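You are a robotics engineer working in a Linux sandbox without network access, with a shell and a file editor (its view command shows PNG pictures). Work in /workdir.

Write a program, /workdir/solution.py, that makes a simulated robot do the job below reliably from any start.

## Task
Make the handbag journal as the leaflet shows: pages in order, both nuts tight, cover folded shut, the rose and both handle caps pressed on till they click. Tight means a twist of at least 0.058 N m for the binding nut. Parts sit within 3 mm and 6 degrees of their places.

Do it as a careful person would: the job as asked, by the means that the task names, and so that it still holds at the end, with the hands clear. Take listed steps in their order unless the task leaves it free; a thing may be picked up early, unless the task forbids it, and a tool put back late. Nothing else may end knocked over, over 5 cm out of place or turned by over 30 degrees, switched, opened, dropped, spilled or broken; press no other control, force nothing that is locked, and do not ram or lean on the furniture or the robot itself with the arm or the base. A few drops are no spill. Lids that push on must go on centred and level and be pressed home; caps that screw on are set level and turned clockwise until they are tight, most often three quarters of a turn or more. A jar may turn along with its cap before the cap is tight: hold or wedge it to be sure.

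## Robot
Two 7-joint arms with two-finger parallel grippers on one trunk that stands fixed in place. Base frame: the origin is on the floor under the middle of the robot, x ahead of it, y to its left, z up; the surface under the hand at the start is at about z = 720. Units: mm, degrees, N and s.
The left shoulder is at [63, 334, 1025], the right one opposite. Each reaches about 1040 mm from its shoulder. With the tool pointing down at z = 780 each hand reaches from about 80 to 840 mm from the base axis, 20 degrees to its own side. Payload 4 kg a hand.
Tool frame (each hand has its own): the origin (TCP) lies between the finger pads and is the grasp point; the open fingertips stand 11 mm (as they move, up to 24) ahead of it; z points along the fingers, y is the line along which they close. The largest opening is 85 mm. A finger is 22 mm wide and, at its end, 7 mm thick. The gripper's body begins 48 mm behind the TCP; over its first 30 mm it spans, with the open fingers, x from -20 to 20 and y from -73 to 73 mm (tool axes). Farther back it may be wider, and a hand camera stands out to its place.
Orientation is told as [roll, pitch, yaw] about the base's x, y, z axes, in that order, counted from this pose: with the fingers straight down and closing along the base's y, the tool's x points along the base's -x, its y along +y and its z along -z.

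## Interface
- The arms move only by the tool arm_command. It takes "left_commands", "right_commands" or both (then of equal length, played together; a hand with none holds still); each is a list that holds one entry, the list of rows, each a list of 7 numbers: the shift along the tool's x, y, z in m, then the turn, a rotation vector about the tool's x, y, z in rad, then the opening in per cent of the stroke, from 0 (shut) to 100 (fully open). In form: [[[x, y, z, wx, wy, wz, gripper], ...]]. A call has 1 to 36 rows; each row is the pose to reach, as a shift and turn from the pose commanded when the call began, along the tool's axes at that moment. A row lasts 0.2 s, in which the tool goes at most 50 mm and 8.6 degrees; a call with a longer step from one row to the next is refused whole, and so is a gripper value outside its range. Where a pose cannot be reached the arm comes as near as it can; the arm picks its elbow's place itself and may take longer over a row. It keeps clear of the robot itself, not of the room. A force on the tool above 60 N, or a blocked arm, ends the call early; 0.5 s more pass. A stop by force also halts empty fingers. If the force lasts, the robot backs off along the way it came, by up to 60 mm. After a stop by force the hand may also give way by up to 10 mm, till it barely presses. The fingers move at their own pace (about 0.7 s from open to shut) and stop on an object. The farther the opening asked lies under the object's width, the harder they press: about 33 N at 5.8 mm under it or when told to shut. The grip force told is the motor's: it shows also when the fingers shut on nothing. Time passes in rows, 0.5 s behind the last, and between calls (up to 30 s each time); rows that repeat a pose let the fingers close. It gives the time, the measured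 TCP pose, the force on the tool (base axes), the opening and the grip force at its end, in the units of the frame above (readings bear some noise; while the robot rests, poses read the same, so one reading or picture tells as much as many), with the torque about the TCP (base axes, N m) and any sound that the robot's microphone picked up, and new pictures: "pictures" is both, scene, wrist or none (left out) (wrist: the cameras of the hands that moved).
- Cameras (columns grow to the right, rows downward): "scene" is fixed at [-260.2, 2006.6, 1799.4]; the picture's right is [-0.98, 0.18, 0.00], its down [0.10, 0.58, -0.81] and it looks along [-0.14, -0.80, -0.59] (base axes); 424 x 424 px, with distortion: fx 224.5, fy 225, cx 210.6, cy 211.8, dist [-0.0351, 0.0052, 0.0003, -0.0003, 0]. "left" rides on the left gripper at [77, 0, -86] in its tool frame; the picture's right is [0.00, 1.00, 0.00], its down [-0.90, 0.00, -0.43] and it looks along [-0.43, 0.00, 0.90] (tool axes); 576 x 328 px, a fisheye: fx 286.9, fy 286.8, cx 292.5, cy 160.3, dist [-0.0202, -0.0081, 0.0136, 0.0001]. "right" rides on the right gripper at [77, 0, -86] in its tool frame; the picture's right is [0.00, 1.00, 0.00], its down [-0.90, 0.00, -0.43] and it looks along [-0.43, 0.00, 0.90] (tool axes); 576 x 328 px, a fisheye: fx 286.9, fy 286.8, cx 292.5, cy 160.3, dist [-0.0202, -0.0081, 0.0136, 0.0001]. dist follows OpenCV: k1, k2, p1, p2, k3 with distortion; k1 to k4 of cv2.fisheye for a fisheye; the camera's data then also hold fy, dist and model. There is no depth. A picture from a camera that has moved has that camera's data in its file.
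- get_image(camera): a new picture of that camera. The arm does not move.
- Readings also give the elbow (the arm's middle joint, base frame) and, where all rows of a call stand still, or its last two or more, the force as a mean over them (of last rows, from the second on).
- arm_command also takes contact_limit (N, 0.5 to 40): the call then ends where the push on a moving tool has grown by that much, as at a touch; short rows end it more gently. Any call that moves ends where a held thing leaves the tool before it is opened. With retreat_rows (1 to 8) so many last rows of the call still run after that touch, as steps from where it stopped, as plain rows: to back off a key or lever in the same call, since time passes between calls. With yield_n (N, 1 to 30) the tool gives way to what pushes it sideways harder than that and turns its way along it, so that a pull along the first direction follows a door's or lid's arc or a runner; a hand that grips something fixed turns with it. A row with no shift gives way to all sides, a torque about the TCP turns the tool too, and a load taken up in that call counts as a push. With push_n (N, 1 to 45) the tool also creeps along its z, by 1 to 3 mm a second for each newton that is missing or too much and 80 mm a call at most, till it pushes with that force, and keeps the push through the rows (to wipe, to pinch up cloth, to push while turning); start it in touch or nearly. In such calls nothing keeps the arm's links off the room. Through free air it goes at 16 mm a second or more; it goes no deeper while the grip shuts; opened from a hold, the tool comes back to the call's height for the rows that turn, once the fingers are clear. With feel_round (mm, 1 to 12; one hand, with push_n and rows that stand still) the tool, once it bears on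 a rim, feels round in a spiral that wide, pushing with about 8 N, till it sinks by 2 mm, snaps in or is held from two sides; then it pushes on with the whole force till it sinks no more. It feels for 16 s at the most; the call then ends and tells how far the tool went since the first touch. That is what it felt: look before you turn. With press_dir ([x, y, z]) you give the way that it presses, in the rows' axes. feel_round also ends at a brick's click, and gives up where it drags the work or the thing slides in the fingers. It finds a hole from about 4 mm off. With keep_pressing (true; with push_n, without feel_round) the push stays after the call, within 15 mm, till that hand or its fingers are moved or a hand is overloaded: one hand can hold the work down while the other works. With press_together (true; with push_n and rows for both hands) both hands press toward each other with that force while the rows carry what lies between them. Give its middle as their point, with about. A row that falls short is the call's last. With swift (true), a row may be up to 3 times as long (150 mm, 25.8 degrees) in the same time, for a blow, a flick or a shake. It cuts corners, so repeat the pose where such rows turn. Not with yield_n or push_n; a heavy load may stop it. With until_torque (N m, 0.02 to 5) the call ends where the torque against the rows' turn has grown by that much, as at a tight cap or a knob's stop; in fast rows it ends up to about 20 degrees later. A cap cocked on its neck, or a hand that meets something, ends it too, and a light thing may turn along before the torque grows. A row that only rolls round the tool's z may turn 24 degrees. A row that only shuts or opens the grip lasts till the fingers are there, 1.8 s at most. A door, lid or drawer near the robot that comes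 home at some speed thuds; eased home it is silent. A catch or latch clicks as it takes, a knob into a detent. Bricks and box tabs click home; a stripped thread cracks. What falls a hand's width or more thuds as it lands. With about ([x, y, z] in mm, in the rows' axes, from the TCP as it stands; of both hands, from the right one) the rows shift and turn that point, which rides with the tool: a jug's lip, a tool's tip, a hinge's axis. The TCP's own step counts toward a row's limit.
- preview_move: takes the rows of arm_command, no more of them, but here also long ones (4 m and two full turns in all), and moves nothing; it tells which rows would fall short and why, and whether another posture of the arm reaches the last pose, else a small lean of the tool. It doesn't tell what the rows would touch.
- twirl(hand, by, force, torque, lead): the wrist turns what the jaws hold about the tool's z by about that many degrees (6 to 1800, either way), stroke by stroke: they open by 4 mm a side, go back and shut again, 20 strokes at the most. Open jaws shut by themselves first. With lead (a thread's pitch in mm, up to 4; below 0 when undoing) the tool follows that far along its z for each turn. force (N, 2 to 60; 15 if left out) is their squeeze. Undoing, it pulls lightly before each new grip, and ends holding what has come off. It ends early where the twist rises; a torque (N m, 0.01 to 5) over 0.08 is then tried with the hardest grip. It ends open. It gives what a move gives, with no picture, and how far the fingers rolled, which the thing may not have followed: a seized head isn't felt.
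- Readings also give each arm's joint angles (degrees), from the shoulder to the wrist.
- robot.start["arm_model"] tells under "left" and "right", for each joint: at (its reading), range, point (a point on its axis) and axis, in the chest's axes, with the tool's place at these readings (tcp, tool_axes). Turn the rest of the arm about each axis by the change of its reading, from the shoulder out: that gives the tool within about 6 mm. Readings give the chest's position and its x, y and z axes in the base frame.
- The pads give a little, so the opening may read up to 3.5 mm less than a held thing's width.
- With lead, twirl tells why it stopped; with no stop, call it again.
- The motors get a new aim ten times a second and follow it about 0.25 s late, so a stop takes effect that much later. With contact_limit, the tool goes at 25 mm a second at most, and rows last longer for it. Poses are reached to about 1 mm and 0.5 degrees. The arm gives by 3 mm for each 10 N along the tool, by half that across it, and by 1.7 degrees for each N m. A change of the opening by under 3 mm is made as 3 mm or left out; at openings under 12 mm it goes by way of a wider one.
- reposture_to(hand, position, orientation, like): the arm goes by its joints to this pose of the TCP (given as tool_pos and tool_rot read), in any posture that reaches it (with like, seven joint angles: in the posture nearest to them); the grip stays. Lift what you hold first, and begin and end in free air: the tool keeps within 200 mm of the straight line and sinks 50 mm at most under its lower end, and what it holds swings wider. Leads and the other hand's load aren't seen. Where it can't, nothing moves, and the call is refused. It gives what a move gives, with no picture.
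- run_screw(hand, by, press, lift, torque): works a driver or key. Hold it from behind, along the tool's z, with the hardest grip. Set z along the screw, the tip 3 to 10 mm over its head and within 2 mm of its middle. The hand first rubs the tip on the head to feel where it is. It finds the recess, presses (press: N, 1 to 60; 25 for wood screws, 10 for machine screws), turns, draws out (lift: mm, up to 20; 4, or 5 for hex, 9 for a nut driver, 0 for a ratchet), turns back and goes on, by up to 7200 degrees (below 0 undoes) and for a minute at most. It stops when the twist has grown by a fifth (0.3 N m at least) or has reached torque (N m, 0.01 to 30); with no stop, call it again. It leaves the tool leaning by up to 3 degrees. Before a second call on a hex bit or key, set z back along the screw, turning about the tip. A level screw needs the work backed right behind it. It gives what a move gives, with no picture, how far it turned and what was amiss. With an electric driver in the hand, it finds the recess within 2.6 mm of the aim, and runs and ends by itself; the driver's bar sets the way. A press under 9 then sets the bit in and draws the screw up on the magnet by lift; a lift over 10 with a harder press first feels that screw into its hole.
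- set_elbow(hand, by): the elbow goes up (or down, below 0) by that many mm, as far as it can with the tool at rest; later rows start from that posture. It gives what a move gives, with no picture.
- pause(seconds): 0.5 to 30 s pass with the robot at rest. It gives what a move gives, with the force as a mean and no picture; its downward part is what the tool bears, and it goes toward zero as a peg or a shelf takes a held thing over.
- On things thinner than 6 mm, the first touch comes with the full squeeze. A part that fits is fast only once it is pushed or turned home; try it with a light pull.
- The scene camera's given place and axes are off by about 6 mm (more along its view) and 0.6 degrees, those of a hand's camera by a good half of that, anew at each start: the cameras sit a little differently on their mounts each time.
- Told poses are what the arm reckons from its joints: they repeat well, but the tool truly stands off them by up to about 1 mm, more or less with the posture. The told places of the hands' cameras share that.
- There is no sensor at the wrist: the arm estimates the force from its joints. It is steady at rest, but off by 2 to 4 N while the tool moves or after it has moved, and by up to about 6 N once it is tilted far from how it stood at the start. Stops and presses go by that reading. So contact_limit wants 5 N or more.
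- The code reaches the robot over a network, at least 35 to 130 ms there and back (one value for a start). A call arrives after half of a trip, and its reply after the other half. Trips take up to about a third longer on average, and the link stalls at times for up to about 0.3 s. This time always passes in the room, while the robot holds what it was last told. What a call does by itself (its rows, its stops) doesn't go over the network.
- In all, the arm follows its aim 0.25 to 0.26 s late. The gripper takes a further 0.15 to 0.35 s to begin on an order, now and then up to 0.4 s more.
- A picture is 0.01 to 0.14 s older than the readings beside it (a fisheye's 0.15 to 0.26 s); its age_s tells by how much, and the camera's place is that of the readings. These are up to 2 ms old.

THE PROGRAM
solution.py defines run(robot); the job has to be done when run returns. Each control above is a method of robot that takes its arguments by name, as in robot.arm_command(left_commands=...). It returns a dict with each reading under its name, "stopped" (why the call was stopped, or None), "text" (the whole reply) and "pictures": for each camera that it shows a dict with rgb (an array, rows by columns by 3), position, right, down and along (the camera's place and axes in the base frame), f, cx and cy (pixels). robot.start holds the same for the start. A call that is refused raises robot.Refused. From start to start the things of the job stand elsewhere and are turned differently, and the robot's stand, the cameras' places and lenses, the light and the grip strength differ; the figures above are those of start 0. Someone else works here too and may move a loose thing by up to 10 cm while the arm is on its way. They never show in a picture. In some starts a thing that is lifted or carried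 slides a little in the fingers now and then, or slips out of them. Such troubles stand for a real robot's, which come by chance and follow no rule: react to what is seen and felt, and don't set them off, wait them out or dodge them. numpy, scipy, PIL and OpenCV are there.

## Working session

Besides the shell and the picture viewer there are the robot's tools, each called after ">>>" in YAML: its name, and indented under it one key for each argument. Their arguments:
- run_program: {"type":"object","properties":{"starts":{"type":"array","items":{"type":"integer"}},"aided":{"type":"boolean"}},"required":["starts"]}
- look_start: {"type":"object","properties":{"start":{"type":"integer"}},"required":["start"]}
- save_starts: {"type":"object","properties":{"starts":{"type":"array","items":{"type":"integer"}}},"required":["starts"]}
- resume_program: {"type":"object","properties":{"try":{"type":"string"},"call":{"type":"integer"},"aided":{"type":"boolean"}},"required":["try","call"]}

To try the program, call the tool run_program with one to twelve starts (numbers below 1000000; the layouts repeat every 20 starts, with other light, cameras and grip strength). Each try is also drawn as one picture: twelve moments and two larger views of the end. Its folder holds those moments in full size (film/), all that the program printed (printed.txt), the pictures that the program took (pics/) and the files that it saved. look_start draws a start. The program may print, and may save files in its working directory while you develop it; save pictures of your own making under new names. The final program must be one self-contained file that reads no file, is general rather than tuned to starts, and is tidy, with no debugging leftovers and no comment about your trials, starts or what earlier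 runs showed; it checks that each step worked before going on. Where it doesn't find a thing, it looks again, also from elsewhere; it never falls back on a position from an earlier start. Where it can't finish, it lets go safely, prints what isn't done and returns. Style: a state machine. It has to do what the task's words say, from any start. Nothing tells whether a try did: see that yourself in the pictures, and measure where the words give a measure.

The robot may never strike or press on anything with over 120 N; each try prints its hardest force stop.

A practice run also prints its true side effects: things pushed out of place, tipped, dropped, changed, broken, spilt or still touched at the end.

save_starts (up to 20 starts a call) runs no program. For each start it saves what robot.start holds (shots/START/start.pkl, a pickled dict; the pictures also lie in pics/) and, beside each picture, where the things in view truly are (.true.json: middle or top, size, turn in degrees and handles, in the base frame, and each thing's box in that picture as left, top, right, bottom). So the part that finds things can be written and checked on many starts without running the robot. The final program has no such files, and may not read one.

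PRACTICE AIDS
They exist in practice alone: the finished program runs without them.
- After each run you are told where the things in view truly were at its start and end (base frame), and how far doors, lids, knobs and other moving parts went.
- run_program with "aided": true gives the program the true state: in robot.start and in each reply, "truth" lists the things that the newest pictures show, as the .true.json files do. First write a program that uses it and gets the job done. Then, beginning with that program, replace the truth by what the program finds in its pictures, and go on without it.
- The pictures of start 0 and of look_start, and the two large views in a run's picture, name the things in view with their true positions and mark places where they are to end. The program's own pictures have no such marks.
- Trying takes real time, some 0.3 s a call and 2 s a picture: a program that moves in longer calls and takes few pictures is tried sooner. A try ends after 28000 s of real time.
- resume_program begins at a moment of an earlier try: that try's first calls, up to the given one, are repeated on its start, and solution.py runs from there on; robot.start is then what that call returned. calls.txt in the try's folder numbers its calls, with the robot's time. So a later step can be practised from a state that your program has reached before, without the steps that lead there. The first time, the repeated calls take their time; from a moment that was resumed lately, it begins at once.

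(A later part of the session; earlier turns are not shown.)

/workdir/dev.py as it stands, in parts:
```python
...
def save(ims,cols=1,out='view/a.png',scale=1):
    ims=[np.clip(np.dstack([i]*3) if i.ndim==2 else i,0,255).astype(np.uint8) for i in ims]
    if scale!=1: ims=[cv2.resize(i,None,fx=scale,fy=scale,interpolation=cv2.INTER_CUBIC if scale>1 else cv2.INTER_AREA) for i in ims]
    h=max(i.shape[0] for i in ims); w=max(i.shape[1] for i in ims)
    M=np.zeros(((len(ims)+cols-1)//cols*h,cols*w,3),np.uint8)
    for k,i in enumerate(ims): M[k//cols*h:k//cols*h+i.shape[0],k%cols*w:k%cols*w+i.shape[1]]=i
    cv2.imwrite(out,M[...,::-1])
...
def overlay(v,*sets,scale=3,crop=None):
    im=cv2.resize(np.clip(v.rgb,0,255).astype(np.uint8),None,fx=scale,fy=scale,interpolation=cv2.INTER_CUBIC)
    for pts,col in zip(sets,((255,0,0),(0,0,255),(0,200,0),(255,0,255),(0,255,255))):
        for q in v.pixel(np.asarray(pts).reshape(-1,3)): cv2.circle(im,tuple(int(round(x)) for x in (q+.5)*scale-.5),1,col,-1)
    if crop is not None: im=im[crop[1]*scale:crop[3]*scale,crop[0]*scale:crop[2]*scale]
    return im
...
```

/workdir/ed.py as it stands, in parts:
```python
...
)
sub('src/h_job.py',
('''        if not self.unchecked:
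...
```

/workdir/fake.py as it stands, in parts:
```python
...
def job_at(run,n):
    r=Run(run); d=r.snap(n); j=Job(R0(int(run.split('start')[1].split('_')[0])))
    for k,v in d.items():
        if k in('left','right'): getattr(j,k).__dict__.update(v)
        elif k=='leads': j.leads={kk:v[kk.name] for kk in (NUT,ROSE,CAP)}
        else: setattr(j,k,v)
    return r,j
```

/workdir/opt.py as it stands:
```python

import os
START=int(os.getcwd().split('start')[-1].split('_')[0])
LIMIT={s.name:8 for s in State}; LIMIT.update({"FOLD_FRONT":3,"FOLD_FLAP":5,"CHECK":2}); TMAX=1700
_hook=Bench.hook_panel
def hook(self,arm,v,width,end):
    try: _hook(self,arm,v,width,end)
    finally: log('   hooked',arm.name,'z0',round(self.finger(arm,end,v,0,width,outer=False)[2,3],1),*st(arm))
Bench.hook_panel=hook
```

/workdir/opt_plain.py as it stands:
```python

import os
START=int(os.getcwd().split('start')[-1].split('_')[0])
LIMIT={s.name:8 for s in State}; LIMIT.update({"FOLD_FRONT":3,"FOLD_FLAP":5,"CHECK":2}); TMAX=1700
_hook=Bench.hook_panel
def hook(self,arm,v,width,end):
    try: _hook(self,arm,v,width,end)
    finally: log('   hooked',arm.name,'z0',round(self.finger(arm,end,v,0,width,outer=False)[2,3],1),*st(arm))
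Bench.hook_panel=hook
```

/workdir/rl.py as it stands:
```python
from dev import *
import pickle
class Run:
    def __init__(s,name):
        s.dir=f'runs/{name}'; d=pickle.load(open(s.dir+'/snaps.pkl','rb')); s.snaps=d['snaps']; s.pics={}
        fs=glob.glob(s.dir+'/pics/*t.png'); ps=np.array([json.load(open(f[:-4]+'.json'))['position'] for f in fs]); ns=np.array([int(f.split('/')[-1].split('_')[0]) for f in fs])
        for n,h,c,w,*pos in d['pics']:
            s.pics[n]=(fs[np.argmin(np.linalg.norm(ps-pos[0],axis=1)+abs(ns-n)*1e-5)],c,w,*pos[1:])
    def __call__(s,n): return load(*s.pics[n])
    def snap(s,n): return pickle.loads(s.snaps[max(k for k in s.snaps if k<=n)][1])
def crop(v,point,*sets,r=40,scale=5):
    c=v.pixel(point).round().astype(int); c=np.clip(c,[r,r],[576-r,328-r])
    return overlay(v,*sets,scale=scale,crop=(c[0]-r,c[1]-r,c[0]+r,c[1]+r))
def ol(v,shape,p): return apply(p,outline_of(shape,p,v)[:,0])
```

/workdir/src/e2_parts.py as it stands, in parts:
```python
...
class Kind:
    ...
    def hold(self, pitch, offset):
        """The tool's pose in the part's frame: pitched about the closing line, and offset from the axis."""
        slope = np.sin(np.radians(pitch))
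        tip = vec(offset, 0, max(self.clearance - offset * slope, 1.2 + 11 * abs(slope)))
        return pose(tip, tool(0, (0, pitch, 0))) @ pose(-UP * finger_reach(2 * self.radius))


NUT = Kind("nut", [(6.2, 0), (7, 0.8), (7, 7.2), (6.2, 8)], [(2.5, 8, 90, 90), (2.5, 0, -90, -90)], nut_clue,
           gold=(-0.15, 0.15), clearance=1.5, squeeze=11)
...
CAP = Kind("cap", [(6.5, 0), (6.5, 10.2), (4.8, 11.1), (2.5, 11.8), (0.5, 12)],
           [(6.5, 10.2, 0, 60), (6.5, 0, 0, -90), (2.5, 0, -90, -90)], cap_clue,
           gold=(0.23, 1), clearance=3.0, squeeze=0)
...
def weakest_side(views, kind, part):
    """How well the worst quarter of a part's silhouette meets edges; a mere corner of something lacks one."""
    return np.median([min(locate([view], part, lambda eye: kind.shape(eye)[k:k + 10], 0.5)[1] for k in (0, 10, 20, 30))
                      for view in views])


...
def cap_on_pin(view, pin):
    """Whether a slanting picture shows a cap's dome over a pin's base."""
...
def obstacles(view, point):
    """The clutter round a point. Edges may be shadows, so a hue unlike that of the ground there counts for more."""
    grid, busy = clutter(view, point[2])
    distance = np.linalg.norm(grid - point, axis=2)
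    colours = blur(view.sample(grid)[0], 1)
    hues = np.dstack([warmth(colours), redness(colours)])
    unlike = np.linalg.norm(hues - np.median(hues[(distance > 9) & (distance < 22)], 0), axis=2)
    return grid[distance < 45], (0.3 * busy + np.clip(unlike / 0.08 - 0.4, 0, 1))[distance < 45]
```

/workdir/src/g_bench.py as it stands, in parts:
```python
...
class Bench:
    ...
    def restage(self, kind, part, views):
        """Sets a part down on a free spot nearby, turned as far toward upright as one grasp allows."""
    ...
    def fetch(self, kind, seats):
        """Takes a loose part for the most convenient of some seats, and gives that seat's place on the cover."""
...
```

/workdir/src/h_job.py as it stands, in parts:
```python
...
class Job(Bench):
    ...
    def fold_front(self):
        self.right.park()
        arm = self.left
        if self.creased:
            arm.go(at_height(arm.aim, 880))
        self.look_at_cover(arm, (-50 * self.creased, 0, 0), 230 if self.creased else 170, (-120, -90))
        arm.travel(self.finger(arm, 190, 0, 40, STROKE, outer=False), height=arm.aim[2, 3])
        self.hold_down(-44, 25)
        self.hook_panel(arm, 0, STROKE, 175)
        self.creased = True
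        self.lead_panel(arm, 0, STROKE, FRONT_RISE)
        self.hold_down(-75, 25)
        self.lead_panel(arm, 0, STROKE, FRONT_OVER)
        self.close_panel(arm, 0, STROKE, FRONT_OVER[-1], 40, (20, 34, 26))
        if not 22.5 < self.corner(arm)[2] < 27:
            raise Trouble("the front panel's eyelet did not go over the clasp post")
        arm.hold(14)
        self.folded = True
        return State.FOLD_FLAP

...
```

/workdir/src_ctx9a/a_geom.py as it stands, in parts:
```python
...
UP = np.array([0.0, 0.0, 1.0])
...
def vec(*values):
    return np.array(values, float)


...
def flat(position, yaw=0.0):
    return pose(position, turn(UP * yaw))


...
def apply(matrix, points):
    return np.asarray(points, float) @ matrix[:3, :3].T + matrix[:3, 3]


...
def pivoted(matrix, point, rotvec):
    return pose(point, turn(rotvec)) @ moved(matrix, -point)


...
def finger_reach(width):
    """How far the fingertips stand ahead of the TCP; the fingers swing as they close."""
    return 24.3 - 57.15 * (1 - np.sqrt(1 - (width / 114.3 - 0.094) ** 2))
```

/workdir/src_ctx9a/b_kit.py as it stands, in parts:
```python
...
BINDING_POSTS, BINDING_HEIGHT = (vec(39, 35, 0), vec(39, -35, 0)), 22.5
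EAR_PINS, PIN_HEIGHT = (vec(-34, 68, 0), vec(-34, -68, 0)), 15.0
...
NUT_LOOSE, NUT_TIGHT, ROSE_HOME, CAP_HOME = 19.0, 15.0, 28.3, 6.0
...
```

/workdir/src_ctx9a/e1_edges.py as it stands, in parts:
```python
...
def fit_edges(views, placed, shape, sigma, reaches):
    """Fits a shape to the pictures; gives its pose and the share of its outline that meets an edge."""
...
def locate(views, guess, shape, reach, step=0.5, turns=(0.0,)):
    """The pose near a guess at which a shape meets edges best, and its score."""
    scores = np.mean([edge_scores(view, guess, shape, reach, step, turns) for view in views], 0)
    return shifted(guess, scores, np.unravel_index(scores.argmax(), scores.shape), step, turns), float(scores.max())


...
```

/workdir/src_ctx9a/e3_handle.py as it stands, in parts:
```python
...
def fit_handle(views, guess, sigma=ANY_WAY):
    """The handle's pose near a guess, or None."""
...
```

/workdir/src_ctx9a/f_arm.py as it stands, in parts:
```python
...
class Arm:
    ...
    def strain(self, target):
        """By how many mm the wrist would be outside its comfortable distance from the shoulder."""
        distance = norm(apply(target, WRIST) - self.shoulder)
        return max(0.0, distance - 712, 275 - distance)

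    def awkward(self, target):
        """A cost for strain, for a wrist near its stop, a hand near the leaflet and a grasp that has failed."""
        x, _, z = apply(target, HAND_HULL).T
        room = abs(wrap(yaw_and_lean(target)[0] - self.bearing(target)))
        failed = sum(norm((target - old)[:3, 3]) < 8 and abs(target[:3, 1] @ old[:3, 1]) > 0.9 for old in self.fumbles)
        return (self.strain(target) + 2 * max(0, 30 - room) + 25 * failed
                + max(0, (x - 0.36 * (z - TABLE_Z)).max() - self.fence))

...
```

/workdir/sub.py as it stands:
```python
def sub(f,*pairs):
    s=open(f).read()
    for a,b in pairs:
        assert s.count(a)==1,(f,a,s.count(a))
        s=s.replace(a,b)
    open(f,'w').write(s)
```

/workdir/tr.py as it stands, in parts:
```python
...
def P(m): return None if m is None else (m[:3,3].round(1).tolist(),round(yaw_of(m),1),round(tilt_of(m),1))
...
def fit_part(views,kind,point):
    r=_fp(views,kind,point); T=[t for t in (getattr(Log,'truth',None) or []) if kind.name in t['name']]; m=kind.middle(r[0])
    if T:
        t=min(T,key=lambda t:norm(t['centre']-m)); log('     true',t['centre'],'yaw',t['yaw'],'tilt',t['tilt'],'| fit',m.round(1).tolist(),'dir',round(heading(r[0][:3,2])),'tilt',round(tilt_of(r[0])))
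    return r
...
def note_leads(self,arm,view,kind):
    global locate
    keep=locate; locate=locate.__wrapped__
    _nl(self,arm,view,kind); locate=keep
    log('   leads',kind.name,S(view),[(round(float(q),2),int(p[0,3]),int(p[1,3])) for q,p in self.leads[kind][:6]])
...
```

View /workdir/view/a.png

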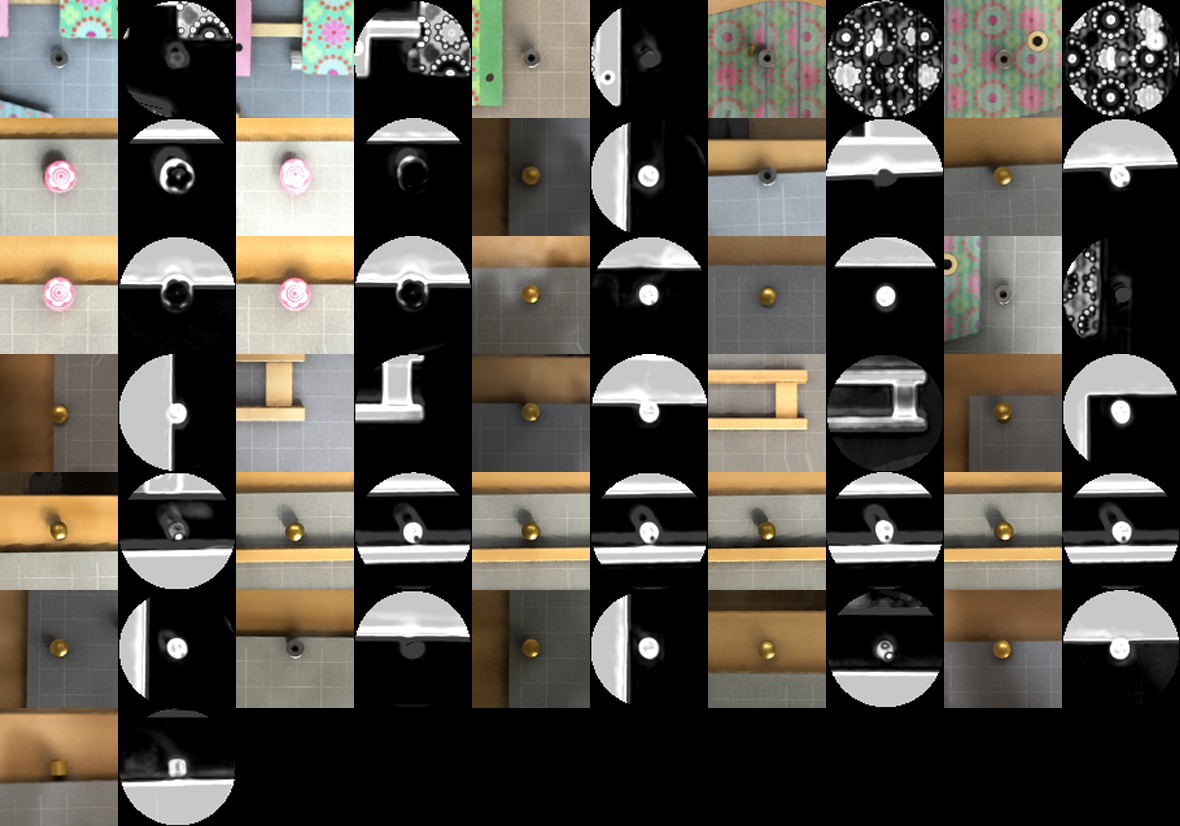

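```bash
cd /workdir && python - <<'E'
from sub import sub
sub('src/e2_parts.py',("(0.3 * busy + np.clip(unlike / 0.08 - 0.4, 0, 1))","(0.2 * busy + np.clip(unlike / 0.1 - 0.3, 0, 0.7))"))
sub('src/f_arm.py',("""        return (self.strain(target) + 2 * max(0, 30 - room) + 25 * failed
""","""        return (self.strain(target) * (1 + self.strain(target) / 15) + 2 * max(0, 30 - room) + 25 * failed
"""))
E
./lg.sh 032_start209 400 490 200; cat src/e3_handle.py | sed -n 1,75p
```

```text
[400 862s] left grip 0 ([566.7,435.0,753.0] 15.3,179.8) w 23.8 F [1.4,0.7,0.1]
[402 868s] fit_held V402 rose ([606.6,37.5,805.1] -89.1,0.2) -> ([606.3,37.3,805.1] -89.1,0.2)
[402 868s] fit_bag V402 ([605.5,59.9,734.8] 90.6,0.0) -> ([609.7,60.1,734.8] 91.0,0.0)
[404 872s] left touch ([610.2,37.9,799.3] 91.3,179.8) ([610.2,37.9,789.6] 91.3,179.8) -> True ([610.3,37.6,791.5] 91.5,179.7) w 23.8 F [0.2,1.2,4.8]
[405 874s] left push 12 ([611.0,37.5,791.3] 91.5,179.7) w 23.8 F [-1.8,2.0,13.2]
[406 877s] left push 19 ([611.3,37.4,791.2] 91.5,179.7) w 23.8 F [-4.3,3.2,19.5]
[407 879s] left push 25 ([611.6,37.1,790.9] 91.5,179.6) w 23.8 F [-5.9,4.1,25.0]
[408 881s] left push 3 ([610.9,37.3,791.3] 91.5,179.7) w 23.8 F [2.8,-0.6,2.7]
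[409 882s] left grip 29.8 ([610.2,38.9,790.4] 91.4,179.8) w 30.4 F [0.8,2.6,0.7]
[416 891s] left touch ([610.1,38.1,806.2] 91.0,180.0) ([610.1,38.1,792.2] 91.0,180.0) -> True ([610.3,38.3,799.7] 91.0,179.7) w 0.0 F [0.8,0.1,0.5]
[417 893s] ! arm_command heard: snap
[417 893s] left push 22 ([610.9,38.2,798.3] 91.0,179.2) w 0.0 F [-4.5,3.2,22.4]
[418 895s] left push 3 ([610.5,38.1,798.7] 91.0,179.5) w 0.0 F [2.6,-0.3,2.9]
[422 902s] == LAY_HANDLE real 3153
[424 907s] fit_bag V424 ([609.6,59.8,734.7] 91.2,0.0) -> ([610.6,59.0,734.7] 91.2,0.0)
[424 907s] fit_handle ['V424'] ([611.3,25.0,737.7] 91.2,0.0) -> None
[425 911s] spot_handle V425 -> [([699.1,-319.4,736.0] -26.0,0.0),0.75]
[425 911s] fit_handle ['V425'] ([699.1,-319.4,736.0] -26.0,0.0) -> ([697.6,-320.0,725.0] -26.3,2.9)
[427 918s] fit_handle ['V427','V425'] ([697.6,-320.0,725.0] -26.3,2.9) -> ([698.0,-320.8,725.2] -26.5,4.5)
[429 922s] right touch ([628.4,-256.9,767.9] -139.8,175.5) ([628.4,-256.9,751.3] -139.8,175.5) -> False ([628.5,-257.4,751.2] -139.8,175.5) w 28.4 F [-0.3,-0.4,1.9]
[431 924s] right grip 0 ([628.7,-257.3,751.7] -139.8,175.5) w 9.9 F [-0.3,-0.3,2.0]
[434 931s] likeliest ['V434'] -> ([613.9,25.3,796.1] 90.5,13.7)
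[434 931s] fit_handle ['V434'] ([613.9,25.3,796.1] 90.5,13.7) -> None
[434 931s] XX Trouble the handle has slid in the fingers
[438 943s] right touch ([628.7,-257.3,751.7] -139.8,175.5) -> False ([627.9,-257.2,753.1] -139.6,175.8) w 9.6 F [-0.1,-0.7,3.4]
[439 944s] right grip 15.6 ([627.7,-257.4,751.6] -139.6,175.7) w 15.8 F [0.8,-0.5,1.9]
[440 946s] == LAY_HANDLE real 3195
[442 954s] fit_bag V442 ([610.6,59.0,734.7] 91.2,0.0) -> ([610.7,59.3,734.7] 91.2,0.0)
[442 954s] fit_handle ['V442'] ([611.4,25.3,737.7] 91.2,0.0) -> None
[443 958s] spot_handle V443 -> [([700.2,-315.9,736.0] -22.0,0.0),0.75]
[443 958s] fit_handle ['V443'] ([700.2,-315.9,736.0] -22.0,0.0) -> ([697.9,-318.0,725.9] -23.0,4.0)
[445 962s] fit_handle ['V445','V443'] ([697.9,-318.0,725.9] -23.0,4.0) -> ([698.1,-318.0,725.7] -23.0,4.1)
[447 966s] right touch ([639.3,-247.7,767.7] 28.2,175.9) ([639.3,-247.7,751.0] 28.2,175.9) -> False ([638.9,-247.2,751.6] 28.5,176.0) w 28.7 F [1.4,-0.3,0.8]
[449 968s] right grip 0 ([638.9,-247.1,751.6] 28.5,176.0) w 10.6 F [1.3,-0.3,0.8]
[452 975s] likeliest ['V452'] -> ([607.8,23.8,790.8] 91.5,8.5)
[452 975s] fit_handle ['V452'] ([607.8,23.8,790.8] 91.5,8.5) -> None
[452 975s] XX Trouble the handle has slid in the fingers
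[456 987s] right touch ([638.9,-247.1,751.6] 28.5,176.0) -> False ([639.4,-247.4,751.3] 28.7,176.2) w 10.6 F [0.7,1.3,2.1]
[457 988s] right grip 16.6 ([639.3,-247.5,751.2] 28.7,175.7) w 16.8 F [0.5,0.6,1.2]
[458 989s] == LAY_HANDLE real 3231
[460 993s] fit_bag V460 ([610.7,59.3,734.7] 91.2,0.0) -> ([610.4,59.0,734.7] 91.1,0.0)
[460 993s] fit_handle ['V460'] ([611.1,25.0,737.7] 91.1,0.0) -> None
[461 997s] spot_handle V461 -> [([701.2,-316.0,736.0] -22.0,0.0),0.74]
[461 997s] fit_handle ['V461'] ([701.2,-316.0,736.0] -22.0,0.0) -> ([698.6,-315.6,724.9] -21.6,4.0)
[463 1003s] fit_handle ['V463','V461'] ([698.6,-315.6,724.9] -21.6,4.0) -> ([698.9,-315.8,725.2] -21.8,4.3)
[466 1008s] right touch ([604.6,-298.4,766.4] -96.4,175.7) ([604.6,-298.4,749.8] -96.4,175.7) -> True ([605.2,-298.3,755.7] -96.5,175.8) w 27.7 F [0.2,0.8,1.0]
[466 1008s] XX Trouble the fingers met something before they were round the part
[467 1010s] right grip 33.7 ([605.2,-298.3,755.7] -96.5,175.8) w 33.7 F [0.2,0.7,1.1]
[468 1011s] == LAY_HANDLE real 3250
[470 1018s] fit_bag V470 ([610.4,59.0,734.7] 91.1,0.0) -> ([610.8,59.1,734.7] 91.1,0.0)
[470 1018s] fit_handle ['V470'] ([611.5,25.1,737.7] 91.1,0.0) -> None
[471 1022s] spot_handle V471 -> [([701.9,-313.4,736.0] -20.0,0.0),0.75]
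[471 1022s] fit_handle ['V471'] ([701.9,-313.4,736.0] -20.0,0.0) -> ([698.3,-315.8,725.7] -21.7,3.6)
[473 1028s] fit_handle ['V473','V471'] ([698.3,-315.8,725.7] -21.7,3.6) -> ([698.6,-315.7,725.2] -21.7,4.3)
[475 1033s] right touch ([617.8,-264.7,767.6] -127.3,175.7) ([617.8,-264.7,750.9] -127.3,175.7) -> False ([618.2,-264.7,750.9] -127.2,175.9) w 28.4 F [0.7,0.3,2.8]
[477 1035s] right grip 0 ([618.2,-264.8,751.7] -127.2,175.3) w 10.6 F [1.0,0.6,1.9]
[480 1042s] likeliest ['V480'] -> ([612.7,24.5,783.3] 90.7,0.2)
[480 1042s] fit_handle ['V480'] ([612.7,24.5,783.3] 90.7,0.2) -> ([612.6,24.6,782.4] 91.0,0.5)
[483 1049s] right touch ([595.4,-69.9,774.9] -14.7,179.1) ([595.4,-69.9,759.9] -14.7,179.1) -> False ([595.3,-69.6,760.1] -14.7,179.1) w 10.6 F [0.1,0.5,2.0]
[484 1051s] right grip 20.6 ([595.3,-69.7,760.1] -14.7,179.1) w 20.1 F [0.1,0.5,2.4]
[485 1052s] == LAY_HANDLE real 3282
[487 1057s] fit_bag V487 ([610.8,59.1,734.7] 91.1,0.0) -> ([610.4,59.3,734.7] 91.3,0.0)
[487 1057s] fit_handle ['V487'] ([611.1,25.3,737.7] 91.3,0.0) -> ([610.8,25.2,738.8] 91.3,0.9)
[487 1057s] == PRESS_CAPS real 3285
[488 1060s] leads cap V488 [(1.16,480,-293),(1.02,356,-232),(0.68,420,36)]
# ---------------------------------------------------------------- finding the handle and the folded bag

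def bead_at(run):
    """A bead's centre and the way along the string, at a distance from the handle's apex."""
    angle = np.clip(np.degrees(run / HANDLE_RADIUS), -90, 90)
    along = toward(90 - angle)
    return (vec(-HANDLE_LEG, 0, 0) + HANDLE_RADIUS * toward(180 - angle)
            + along * (run - np.radians(angle) * HANDLE_RADIUS), along)


BEADS = np.array([bead_at(BEAD_PITCH * (k + 0.5)) for k in range(-14, 14)])
BLUE_BEADS = BEADS[abs(np.arange(-14, 14) + 0.5) % 3 == 0.5, 0]
HANDLE_MIDDLE = vec(-45, 0, 0)
HANDLE_ENDS = (vec(0, HANDLE_RADIUS, 0), vec(0, -HANDLE_RADIUS, 0))
EYELET_SHAPE = turned_shape([(7.8, -3), (7.8, 3)], [(7.8, 3, 0, 90), (3, 3, 90, 90)])


def copies(shape, places):
    """The shape of several like things that stand at some places."""
    return lambda eye: np.concatenate([shape(eye - place) + [place, 0 * UP] for place in places])


def handle_shape(eye):
    sight = unit(BEADS[:, 0] - eye)
    across = unit(np.cross(sight, BEADS[:, 1]))
    along = np.cross(across, sight)
    rims = [np.stack([BEADS[:, 0] + BEAD_RADIUS * (c * across + s * along), c * along - s * across], 1)
            for c, s, _ in map(toward, (-40, 0, 40, 140, 180, 220))]
    return np.concatenate([copies(EYELET_SHAPE, HANDLE_ENDS)(eye), *rims])


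def spot_handle(view, z, hidden):
    """The handle's rough pose anywhere in a picture, by its blue beads, and how well it matches."""
    cells = plane_grid(-90, 90, -90, 90, 1.5) + HANDLE_MIDDLE
    beads = np.exp(-(np.linalg.norm(cells[:, :, None] - BLUE_BEADS, axis=3).min(2) / 3.5) ** 2)
    grid, colours, seen = view.overhead(z, 1.5)
    blue = np.minimum(standout(-warmth(colours), 1.7, 4.5, 7, 1) / 0.05, 1) * (seen & ~hidden(grid))
    middle, score = best_match(np.maximum(blue, 0), grid, beads / beads.sum(), np.arange(0, 360, 2.0))
    return middle @ pose(-HANDLE_MIDDLE), score


def bead_marks(view, handle):
    """The blue beads that a picture shows near their expected places, and their pixels."""
    places, found = [], []
    for bead in BLUE_BEADS[abs(BLUE_BEADS[:, 1]) > BEAD_PITCH]:
        grid = apply(handle, bead) + plane_grid(-18, 18, -18, 18, 1)
        colours, seen = view.sample(grid)
        blue = np.pad(standout(-warmth(colours), 3, 7, 10, 1)[9:-9, 9:-9], 9)
        cell = np.unravel_index(blue.argmax(), blue.shape)
        if blue[cell] > 0.015 and seen[12:-12, 12:-12].all():
            places.append(bead)
            found.append(grid[cell])
    return np.reshape(places, (-1, 3)), view.pixel(np.reshape(found, (-1, 3)))


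def fit_handle(views, guess, sigma=ANY_WAY):
    """The handle's pose near a guess, or None."""
    handle = guess
    for _ in range(2):
        marks = [(view, *bead_marks(view, handle)) for view in views]
        if sum(len(places) for _, places, _ in marks) > 1:
            handle = adjust(handle, lambda placed: 0.5 * mark_errors(marks, placed), sigma)
    handle, met = max((fit_edges(views, start, handle_shape, sigma, (2, 1.5, 1, 0.8)) for start in (guess, handle)),
                      key=lambda fit: fit[1])
    return handle if met > 0.7 and locate(views, handle, handle_shape, 0.5)[1] > 0.18 else None


def mirrored(edges, step):
    """An outline of straight edges and their mirror images on the other side of the cover."""
    return np.concatenate([segment(*np.multiply(edge, (1, side, 1)), step) for edge in edges for side in (1, -1)])


def flap_edges(sag):
    """The shut flap's outline; sag is the slope at which a finger presses it down."""
    edges = (((-51.7, 1), (-51.7, 48)), ((-49, 49.9), (-3, 47.2)), ((6.4, 2), (6.4, 36)))
```

```bash
cd /workdir && cat > x1.py <<'E'
from rl import *
r=Run('032_start209')
save([r(n).rgb for n in (427,434,452,480)],2)
E
python x1.py
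```

```text
(no output)
```

View /workdir/view/a.png

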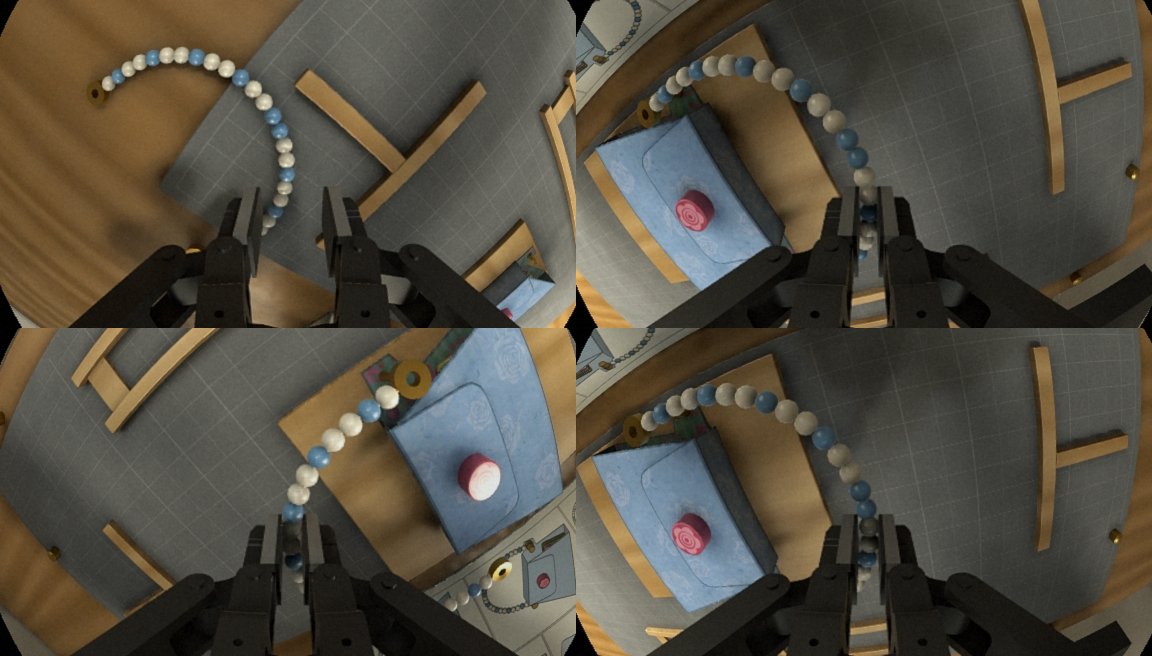

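```bash
cd /workdir && cat > x1.py <<'E'
from rl import *
r=Run('032_start209'); ims=[]
for n,npick,h0,tool0 in ((434,427,None,None),(452,445,None,None),(480,473,None,None)):
    v=r(n); seat=flat((611.3,25,737.7+45),91.2)
    tip=apply(v.hand,UP*(finger_reach(v.width)-4))
    G=[(locate([v],g,handle_shape,3),p,ro,yw) for p in range(-24,25,4) for ro in range(-24,25,6) for yw in (0,) for g in [pivoted(seat,tip,v.hand[:3,:3]@(ro,p,yw))]]
    G.sort(key=lambda g:-g[0][1]); print(n,[(round(g[0][1],2),*g[1:]) for g in G[:5]])
    h=G[0][0][0]
    for sig in ((5,5,3,6,6,3),(10,10,10,10,10,10)):
        h2,met=fit_edges([v],h,handle_shape,sig,(2,1.5,1,.8)); print(P(h2),round(met,2),round(locate([v],h2,handle_shape,.5)[1],2),fit_handle([v],h,sig) is not None)
    ims.append(overlay(v,ol(v,handle_shape,h2),ol(v,handle_shape,seat)[::3],scale=2,crop=(30,20,450,260)))
save(ims,2,scale=.75)
E
python x1.py
```

```text
434 [(0.15, -16, 18, 0), (0.15, -16, 24, 0), (0.15, -4, 18, 0), (0.15, -24, 24, 0), (0.14, -4, 12, 0)]
([614.7, 18.89, 815.62], 90.31, 24.15) 0.53 0.16 False
([614.71, 18.87, 815.6], 90.29, 24.14) 0.53 0.16 False
452 [(0.23, -16, -24, 0), (0.22, -12, -18, 0), (0.21, -8, -6, 0), (0.21, -4, 0, 0), (0.2, -8, -12, 0)]
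([600.76, 20.18, 815.82], 93.95, 27.65) 0.61 0.24 False
([600.76, 20.19, 815.9], 94.01, 27.59) 0.62 0.24 False
480 [(0.27, 0, 0, 0), (0.18, -12, 6, 0), (0.18, -12, 12, 0), (0.17, -8, 6, 0), (0.17, -4, 6, 0)]
([612.7, 24.75, 781.61], 90.93, 1.16) 0.91 0.28 True
([612.7, 24.75, 781.62], 90.93, 1.16) 0.91 0.28 True
```

View /workdir/view/a.png

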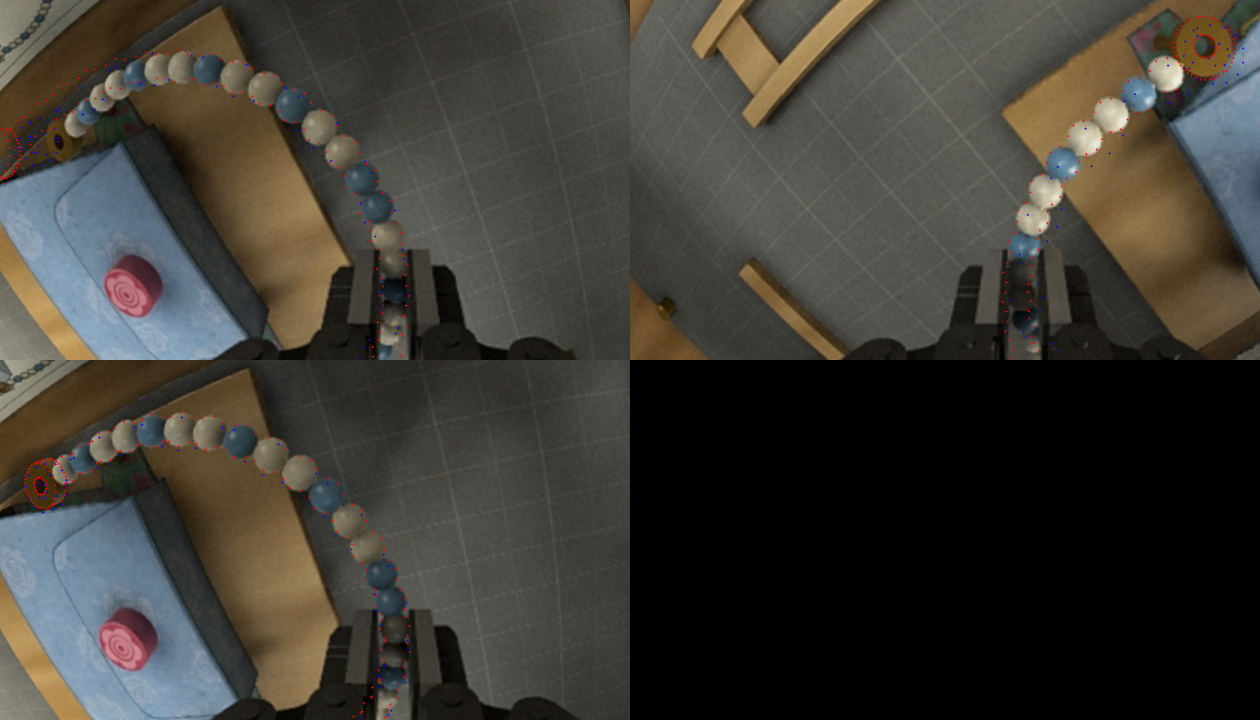

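```bash
cd /workdir && cat folds.py; python folds.py 032 | cut -c1-260; awk '/== FOLD_FRONT/{c=1} /== PRESS_ROSE/{c=0} c' runs/032_start205/log.txt | sed -e 's/ q \[.*//' | cut -c1-170
```

```text
import glob,re,sys
for f in sorted(sum((glob.glob(f'runs/{p}_*/log.txt') for p in sys.argv[1:]),[])):
    L=open(f).read().split('\n'); out=[]; on=False
    for l in L:
        if '== ' in l: on='FOLD' in l; out+= ['|'+l.split('== ')[1][5:7]] if on else []
        if not on: continue
        m=re.search(r'corner (left|right) -> \[(.*)\]',l)
        if m:
            c=[float(x) for x in m[2].split(',')]
            s=f'{m[1][0]}({c[0]:.1f},{c[1]:.1f},{c[2]:.1f})'
            if c[2]>10 and s not in out[-2:]: out.append(s)
        m=re.search(r'(left push 14|right push 9).* F \[(.*?)\]',l)
        if m: out.append('F'+m[2].split(',')[1].strip())
        m=re.search(r'locate .*, ([\d.]+)\]$',l)
        if m: out.append('s'+m[1])
        if 'XX' in l: out.append('XX')
    if out: print(f.split('/')[1][:3]+f.split('start')[1].split('/')[0].rjust(3),' '.join(out)[:260])
032200 |FR l(20.5,0.4,29.8) l(26.2,0.1,25.6) F2.3 |FL r(-12.8,31.4,41.5) F-2.1 r(-34.4,30.7,32.2) s0.22 XX |FL r(-14.1,31.8,26.8) F3.2 r(-29.4,32.1,27.9) s0.4
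032201 |FR l(20.7,-0.6,30.0) l(27.5,-0.7,25.7) F2.3 |FL r(-12.6,31.2,26.1) F5.0 r(-27.0,32.0,26.9) s0.3
032202 |FR l(20.2,1.5,29.7) l(26.4,1.1,25.2) F3.2 |FL r(-14.1,32.1,25.2) F5.1 r(-28.7,32.3,26.1) s0.38
032203 |FR l(19.8,-0.8,29.7) l(27.2,-0.4,25.1) F1.8 |FL r(-13.2,33.0,25.4) F0.7 r(-31.6,32.7,26.8) s0.38
032204 |FR l(20.3,1.3,29.4) l(26.8,1.1,24.6) F-1.1 |FL r(-13.9,32.3,26.2) F3.7 r(-31.3,32.8,27.6) s0.37
032205 |FR l(20.7,-0.8,29.7) l(26.8,-0.4,25.2) F1.4 |FL r(-13.7,30.7,40.6) F0.1 r(-33.2,30.8,31.9) s0.2 XX |FL r(-13.5,32.6,40.9) F-1.0 r(-33.7,32.6,31.7) s0.21 XX |FL r(-13.3,31.5,26.8) F6.8 r(-30.0,32.2,27.9) s0.39
032206 |FR l(21.1,-0.7,29.4) l(27.1,-0.6,24.8) F4.5 |FL r(-14.9,32.1,37.8) F4.8 r(-28.9,32.6,27.4) s0.41
032207 |FR l(21.3,0.1,29.5) l(26.1,0.6,25.0) F1.1 |FL r(-12.4,33.0,27.2) F5.5 r(-30.3,34.5,28.4) s0.4
032208 |FR l(20.9,-0.0,29.4) l(27.1,-0.1,25.4) F6.3 |FL r(-13.3,32.4,26.4) F2.6 r(-29.3,33.4,27.2) s0.44
032209 |FR l(19.9,-0.7,29.5) l(26.9,-0.3,25.0) F3.4 |FL r(-14.4,32.4,40.2) F-1.3 r(-33.8,32.0,31.8) s0.19 XX |FL r(-12.9,33.0,26.7) F3.7 r(-30.6,33.1,27.9) s0.38
032210 |FR l(20.5,0.5,29.5) l(27.5,1.0,25.0) F4.6 |FL r(-12.8,32.4,26.4) F3.8 r(-30.6,33.0,27.5) s0.38
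032211 |FR l(19.9,-1.4,29.5) l(25.8,-1.2,25.2) F1.0 |FL r(-14.2,32.4,25.8) F1.6 r(-30.7,33.5,27.0) s0.4
[340 786s] == FOLD_FRONT real 2440
[342 794s]    fit_cover V342 ([596.4, 60.5, 735.5], 90.0, 0.0) -> ([596.3, 60.3, 735.5], 90.0, 0.0)
[348 806s]    right touch ([570.8, 0.4, 749.2], 0.1, 131.0) -> True ([570.7, -0.4, 754.7], 0.3, 131.0) w 0.0 F [2.2, 0.2, 1.8]
[348 806s]     corner right -> [-44.77, 25.13, 1.45]
[349 808s]    right push 12 -> None ([570.9, -0.3, 754.6], 0.4, 130.7) w 0.0 F [0.3, -1.7, 11.4]
[353 813s]    left touch ([596.2, 224.5, 766.6], 0.0, 131.0) -> False ([595.9, 225.7, 767.8], 0.2, 131.3) w 85.7 F [-1.2, 2.2, 4.9]
[355 818s]    hooked left z0 774.6 ([596.1, 203.2, 778.3], 0.1, 131.0) w 85.1 F [-0.6, 0.3, 0.0]
[361 830s]    right touch ([570.8, -30.6, 749.2], 0.1, 131.0) -> True ([570.7, -30.5, 754.8], -0.2, 131.0) w 0.0 F [1.4, 1.0, 2.4]
[361 830s]     corner right -> [-74.87, 24.99, 1.55]
[362 832s]    right push 12 -> None ([570.8, -30.2, 754.7], -0.1, 130.8) w 0.0 F [-0.8, -1.4, 12.0]
[370 843s]    left touch ([596.2, 95.9, 773.3], 0.0, 131.0) -> True ([596.9, 96.7, 784.4], 0.1, 131.1) w 0.0 F [-0.4, -0.1, 1.9]
[371 844s]    left push 7 -> None ([596.9, 96.6, 784.0], 0.1, 130.9) w 0.0 F [-1.4, 0.3, 7.7]
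[371 844s]     corner left -> [20.71, -0.75, 29.71]
[371 844s]     corner left -> [20.71, -0.75, 29.71]
[372 849s]    left push 9 [-0.01, 13.29, 0.0] -> None ([596.6, 102.7, 779.5], -0.0, 130.9) w 0.0 F [-3.4, 0.5, 8.4]
[372 849s]     corner left -> [26.81, -0.39, 25.21]
[373 850s]    left push 14 -> None ([596.8, 102.6, 779.5], -0.0, 130.8) w 0.0 F [-4.8, 1.4, 13.3]
[373 850s] == FOLD_FLAP real 2652
[379 859s]    right touch ([563.9, -82.6, 760.5], 0.1, 131.0) -> True ([563.6, -82.8, 765.1], 0.2, 130.9) w 56.4 F [1.8, 2.5, 2.9]
[381 864s]    hooked right z0 768.5 ([564.3, -61.5, 771.8], -0.3, 131.2) w 56.8 F [1.0, 1.0, -0.4]
[388 877s]    right touch ([563.7, 30.4, 772.2], 0.1, 131.0) -> True ([564.4, 30.4, 794.2], -0.2, 130.8) w 0.0 F [3.4, -0.6, 1.9]
[389 878s]    right push 7 -> None ([564.9, 30.6, 793.8], -0.1, 130.9) w 0.0 F [2.9, -0.7, 6.6]
[389 878s]     corner right -> [-13.73, 30.72, 40.58]
[389 878s]     corner right -> [-13.73, 30.72, 40.58]
[390 883s]    right push 9 [0.01, -22.27, -0.0] -> None ([564.8, 11.1, 785.1], -0.0, 130.7) w 0.0 F [0.8, 0.1, 9.5]
[390 883s]     corner right -> [-33.16, 30.84, 31.93]
[391 884s]    locate ['V391'] ([595.7, 59.9, 734.5], 90.1, 0.0) -> [([600.7, 67.9, 734.5], 90.1, 0.0), 0.2]
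[391 884s] XX Trouble the flap does not lie shut over the clasp post
[392 886s]    right grip 6.0 -> None ([564.8, 7.5, 782.6], -0.1, 119.9) w 6.1 F [4.3, 2.4, 4.2]
[393 888s] == FOLD_FLAP real 2810
[398 895s]    right touch ([563.9, -82.6, 760.5], 0.1, 131.0) -> True ([563.5, -83.5, 764.8], -0.1, 131.2) w 56.4 F [0.1, 3.1, 1.8]
[400 899s]    hooked right z0 768.5 ([564.2, -60.7, 771.9], 0.4, 131.1) w 56.4 F [0.3, 2.7, -0.1]
[407 913s]    right touch ([563.7, 30.4, 772.2], 0.1, 131.0) -> True ([563.2, 30.7, 794.3], 0.4, 131.0) w 0.0 F [1.5, 0.4, 4.2]
[408 914s]    right push 7 -> None ([563.2, 30.8, 794.1], 0.5, 130.9) w 0.0 F [0.7, 1.1, 5.8]
[408 914s]     corner right -> [-13.53, 32.65, 40.88]
[408 914s]     corner right -> [-13.53, 32.65, 40.88]
[409 919s]    right push 9 [0.01, -22.47, -0.0] -> None ([563.3, 10.6, 784.9], 0.6, 130.8) w 0.0 F [-1.0, -1.0, 8.8]
[409 919s]     corner right -> [-33.7, 32.56, 31.71]
[410 920s]    locate ['V410'] ([595.7, 59.9, 734.5], 90.1, 0.0) -> [([601.7, 67.9, 734.5], 90.1, 0.0), 0.21]
[410 920s] XX Trouble the flap does not lie shut over the clasp post
[411 922s]    right grip 6.0 -> None ([563.0, 7.6, 783.0], -0.0, 119.8) w 6.1 F [1.9, 1.1, 2.5]
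[412 924s] == FOLD_FLAP real 2960
[417 931s]    right touch ([563.9, -82.6, 760.5], 0.1, 131.0) -> True ([564.0, -83.1, 764.9], 0.1, 130.9) w 56.0 F [3.5, 2.0, 2.1]
[419 936s]    hooked right z0 768.5 ([563.9, -61.5, 771.9], 0.0, 130.6) w 56.4 F [0.9, -0.1, 0.2]
[426 950s]    right touch ([563.7, 30.4, 772.2], 0.1, 131.0) -> True ([563.7, 30.3, 779.9], 0.2, 130.7) w 0.0 F [2.2, 2.2, 0.8]
[427 952s]    right push 7 -> None ([564.2, 30.9, 779.9], 0.2, 130.6) w 0.0 F [0.9, 0.5, 7.1]
[427 952s]     corner right -> [-13.33, 31.5, 26.76]
[427 952s]     corner right -> [-13.33, 31.5, 26.76]
[428 957s]    right push 9 [0.01, -22.67, -0.0] -> None ([563.6, 14.1, 780.9], 0.4, 130.2) w 0.0 F [0.4, 6.8, 9.1]
[428 957s]     corner right -> [-30.0, 32.18, 27.87]
[429 958s]    locate ['V429'] ([595.7, 59.9, 734.5], 90.1, 0.0) -> [([599.7, 60.9, 734.5], 90.1, 0.0), 0.39]
[430 960s]    right push 12 -> None ([563.6, 10.8, 779.6], 0.0, 120.1) w 0.0 F [1.5, 3.3, 11.7]
```

```bash
cd /workdir && python - <<'E'
from sub import sub
sub('src/h_job.py',("        arm.hold(14)\n","        arm.hold(22)\n"))
E
sed -i 's/left push 14/left push 22/' folds.py
cp opt_plain.py opt.py && ./mk.sh src/[a-z]*.py tr.py res.py opt.py && awk 'length>120{print FILENAME": "FNR}' src/*.py; cat fake.py; cat > x1.py <<'E'
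from fake import *
r,j=job_at('032_start204',143)
v=r(145); j.leads[NUT]=[]
j.note_leads(j.left,v,NUT); print([(round(q,2),p[:2,3]) for q,p in j.leads[NUT]])
vs=[r(186),r(189)]; part,s=fit_part(vs,NUT,vec(577,252,732)); print(s,weakest_side(vs,NUT,part))
j.find_part=lambda kind:(part,vs)
j.take_part=lambda arm,kind,part,views,grasp:print(P(grasp))
seats = [(flat(BINDING_POSTS[0] + UP * NUT_LOOSE, yaw), pitch, 0) for yaw in (150, 180, 210) for pitch in range(-18, 19, 6)]
t=time.time(); print(P(j.fetch(NUT,seats)),time.time()-t)
r,j=job_at('032_start211',479)
vs=[r(n) for n in (481,484,487,490)]; part,s=fit_part(vs,CAP,vec(314,-393,732)); print(s,weakest_side(vs,CAP,part))
class Stop(Exception): pass
def tp(arm,kind,part,views,grasp): print(P(grasp)); raise Stop
j.take_part=tp; j.arm_for=lambda k:j.right
try: j.restage(CAP,part,vs)
except Stop: pass
r=Run('032_start203'); print(cap_on_pin(r(601),apply(flat((510.5,95.3,735.1),91),EAR_PINS[0])))
E
python x1.py; cp -r src src_ctx10a
```

```text
from rl import *
exec(''.join(open(f).read() for f in sorted(glob.glob('/workdir/src/[f-h]*.py'))))
class R0:
    def __init__(s,n): s.start=pickle.load(open(f'shots/{n%20}/start.pkl','rb'))
    class Refused(Exception): pass
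def job_at(run,n):
    r=Run(run); d=r.snap(n); j=Job(R0(int(run.split('start')[1].split('_')[0])))
    for k,v in d.items():
        if k in('left','right'): getattr(j,k).__dict__.update(v)
        elif k=='leads': j.leads={kk:v[kk.name] for kk in (NUT,ROSE,CAP)}
        else: setattr(j,k,v)
    return r,j
[(np.float64(1.0), array([406.16, 276.05])), (np.float64(0.91), array([407.16, 248.05])), (np.float64(0.74), array([472.16, 178.05])), (np.float64(0.72), array([489.16, 196.05])), (np.float64(0.69), array([383.16, 398.05])), (np.float64(0.64), array([401.16,  94.05])), (np.float64(0.55), array([406.16, 171.05])), (np.float64(0.52), array([373.16, -11.95])), (np.float64(0.5), array([406.16, 231.05])), (np.float64(0.5), array([406.16, 203.05])), (np.float64(0.49), array([364.16, 274.05])), (np.float64(0.47), array([406.16, 217.05])), (np.float64(0.47), array([416.16, -11.95])), (np.float64(0.43), array([418.16, 113.05])), (np.float64(0.37), array([469.16,  -6.95])), (np.float64(0.36), array([226.16, 175.05])), (np.float64(0.32), array([362.16, 220.05])), (np.float64(0.31), array([384.16,  92.05])), (np.float64(0.29), array([362.16, 245.05])), (np.float64(0.29), array([217.16, 418.05])), (np.float64(0.28), array([374.16,  23.05])), (np.float64(0.03), array([504.16,  95.05])), (np.float64(0.0), array([501.16,  67.05])), (np.float64(-0.07), array([507.16,  17.05])), (np.float64(-0.21), array([515.16,  32.05]))]
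0.4625353217124939 0.33608390390872955
([577.43, 251.06, 752.73], 90.0, 180.0)
([39.0, 35.0, 19.0], 180.0, 0.0) 0.2654078006744385
0.35403430461883545 0.31840167939662933
([314.2, -393.19, 744.88], -176.41, 180.0)
True
```

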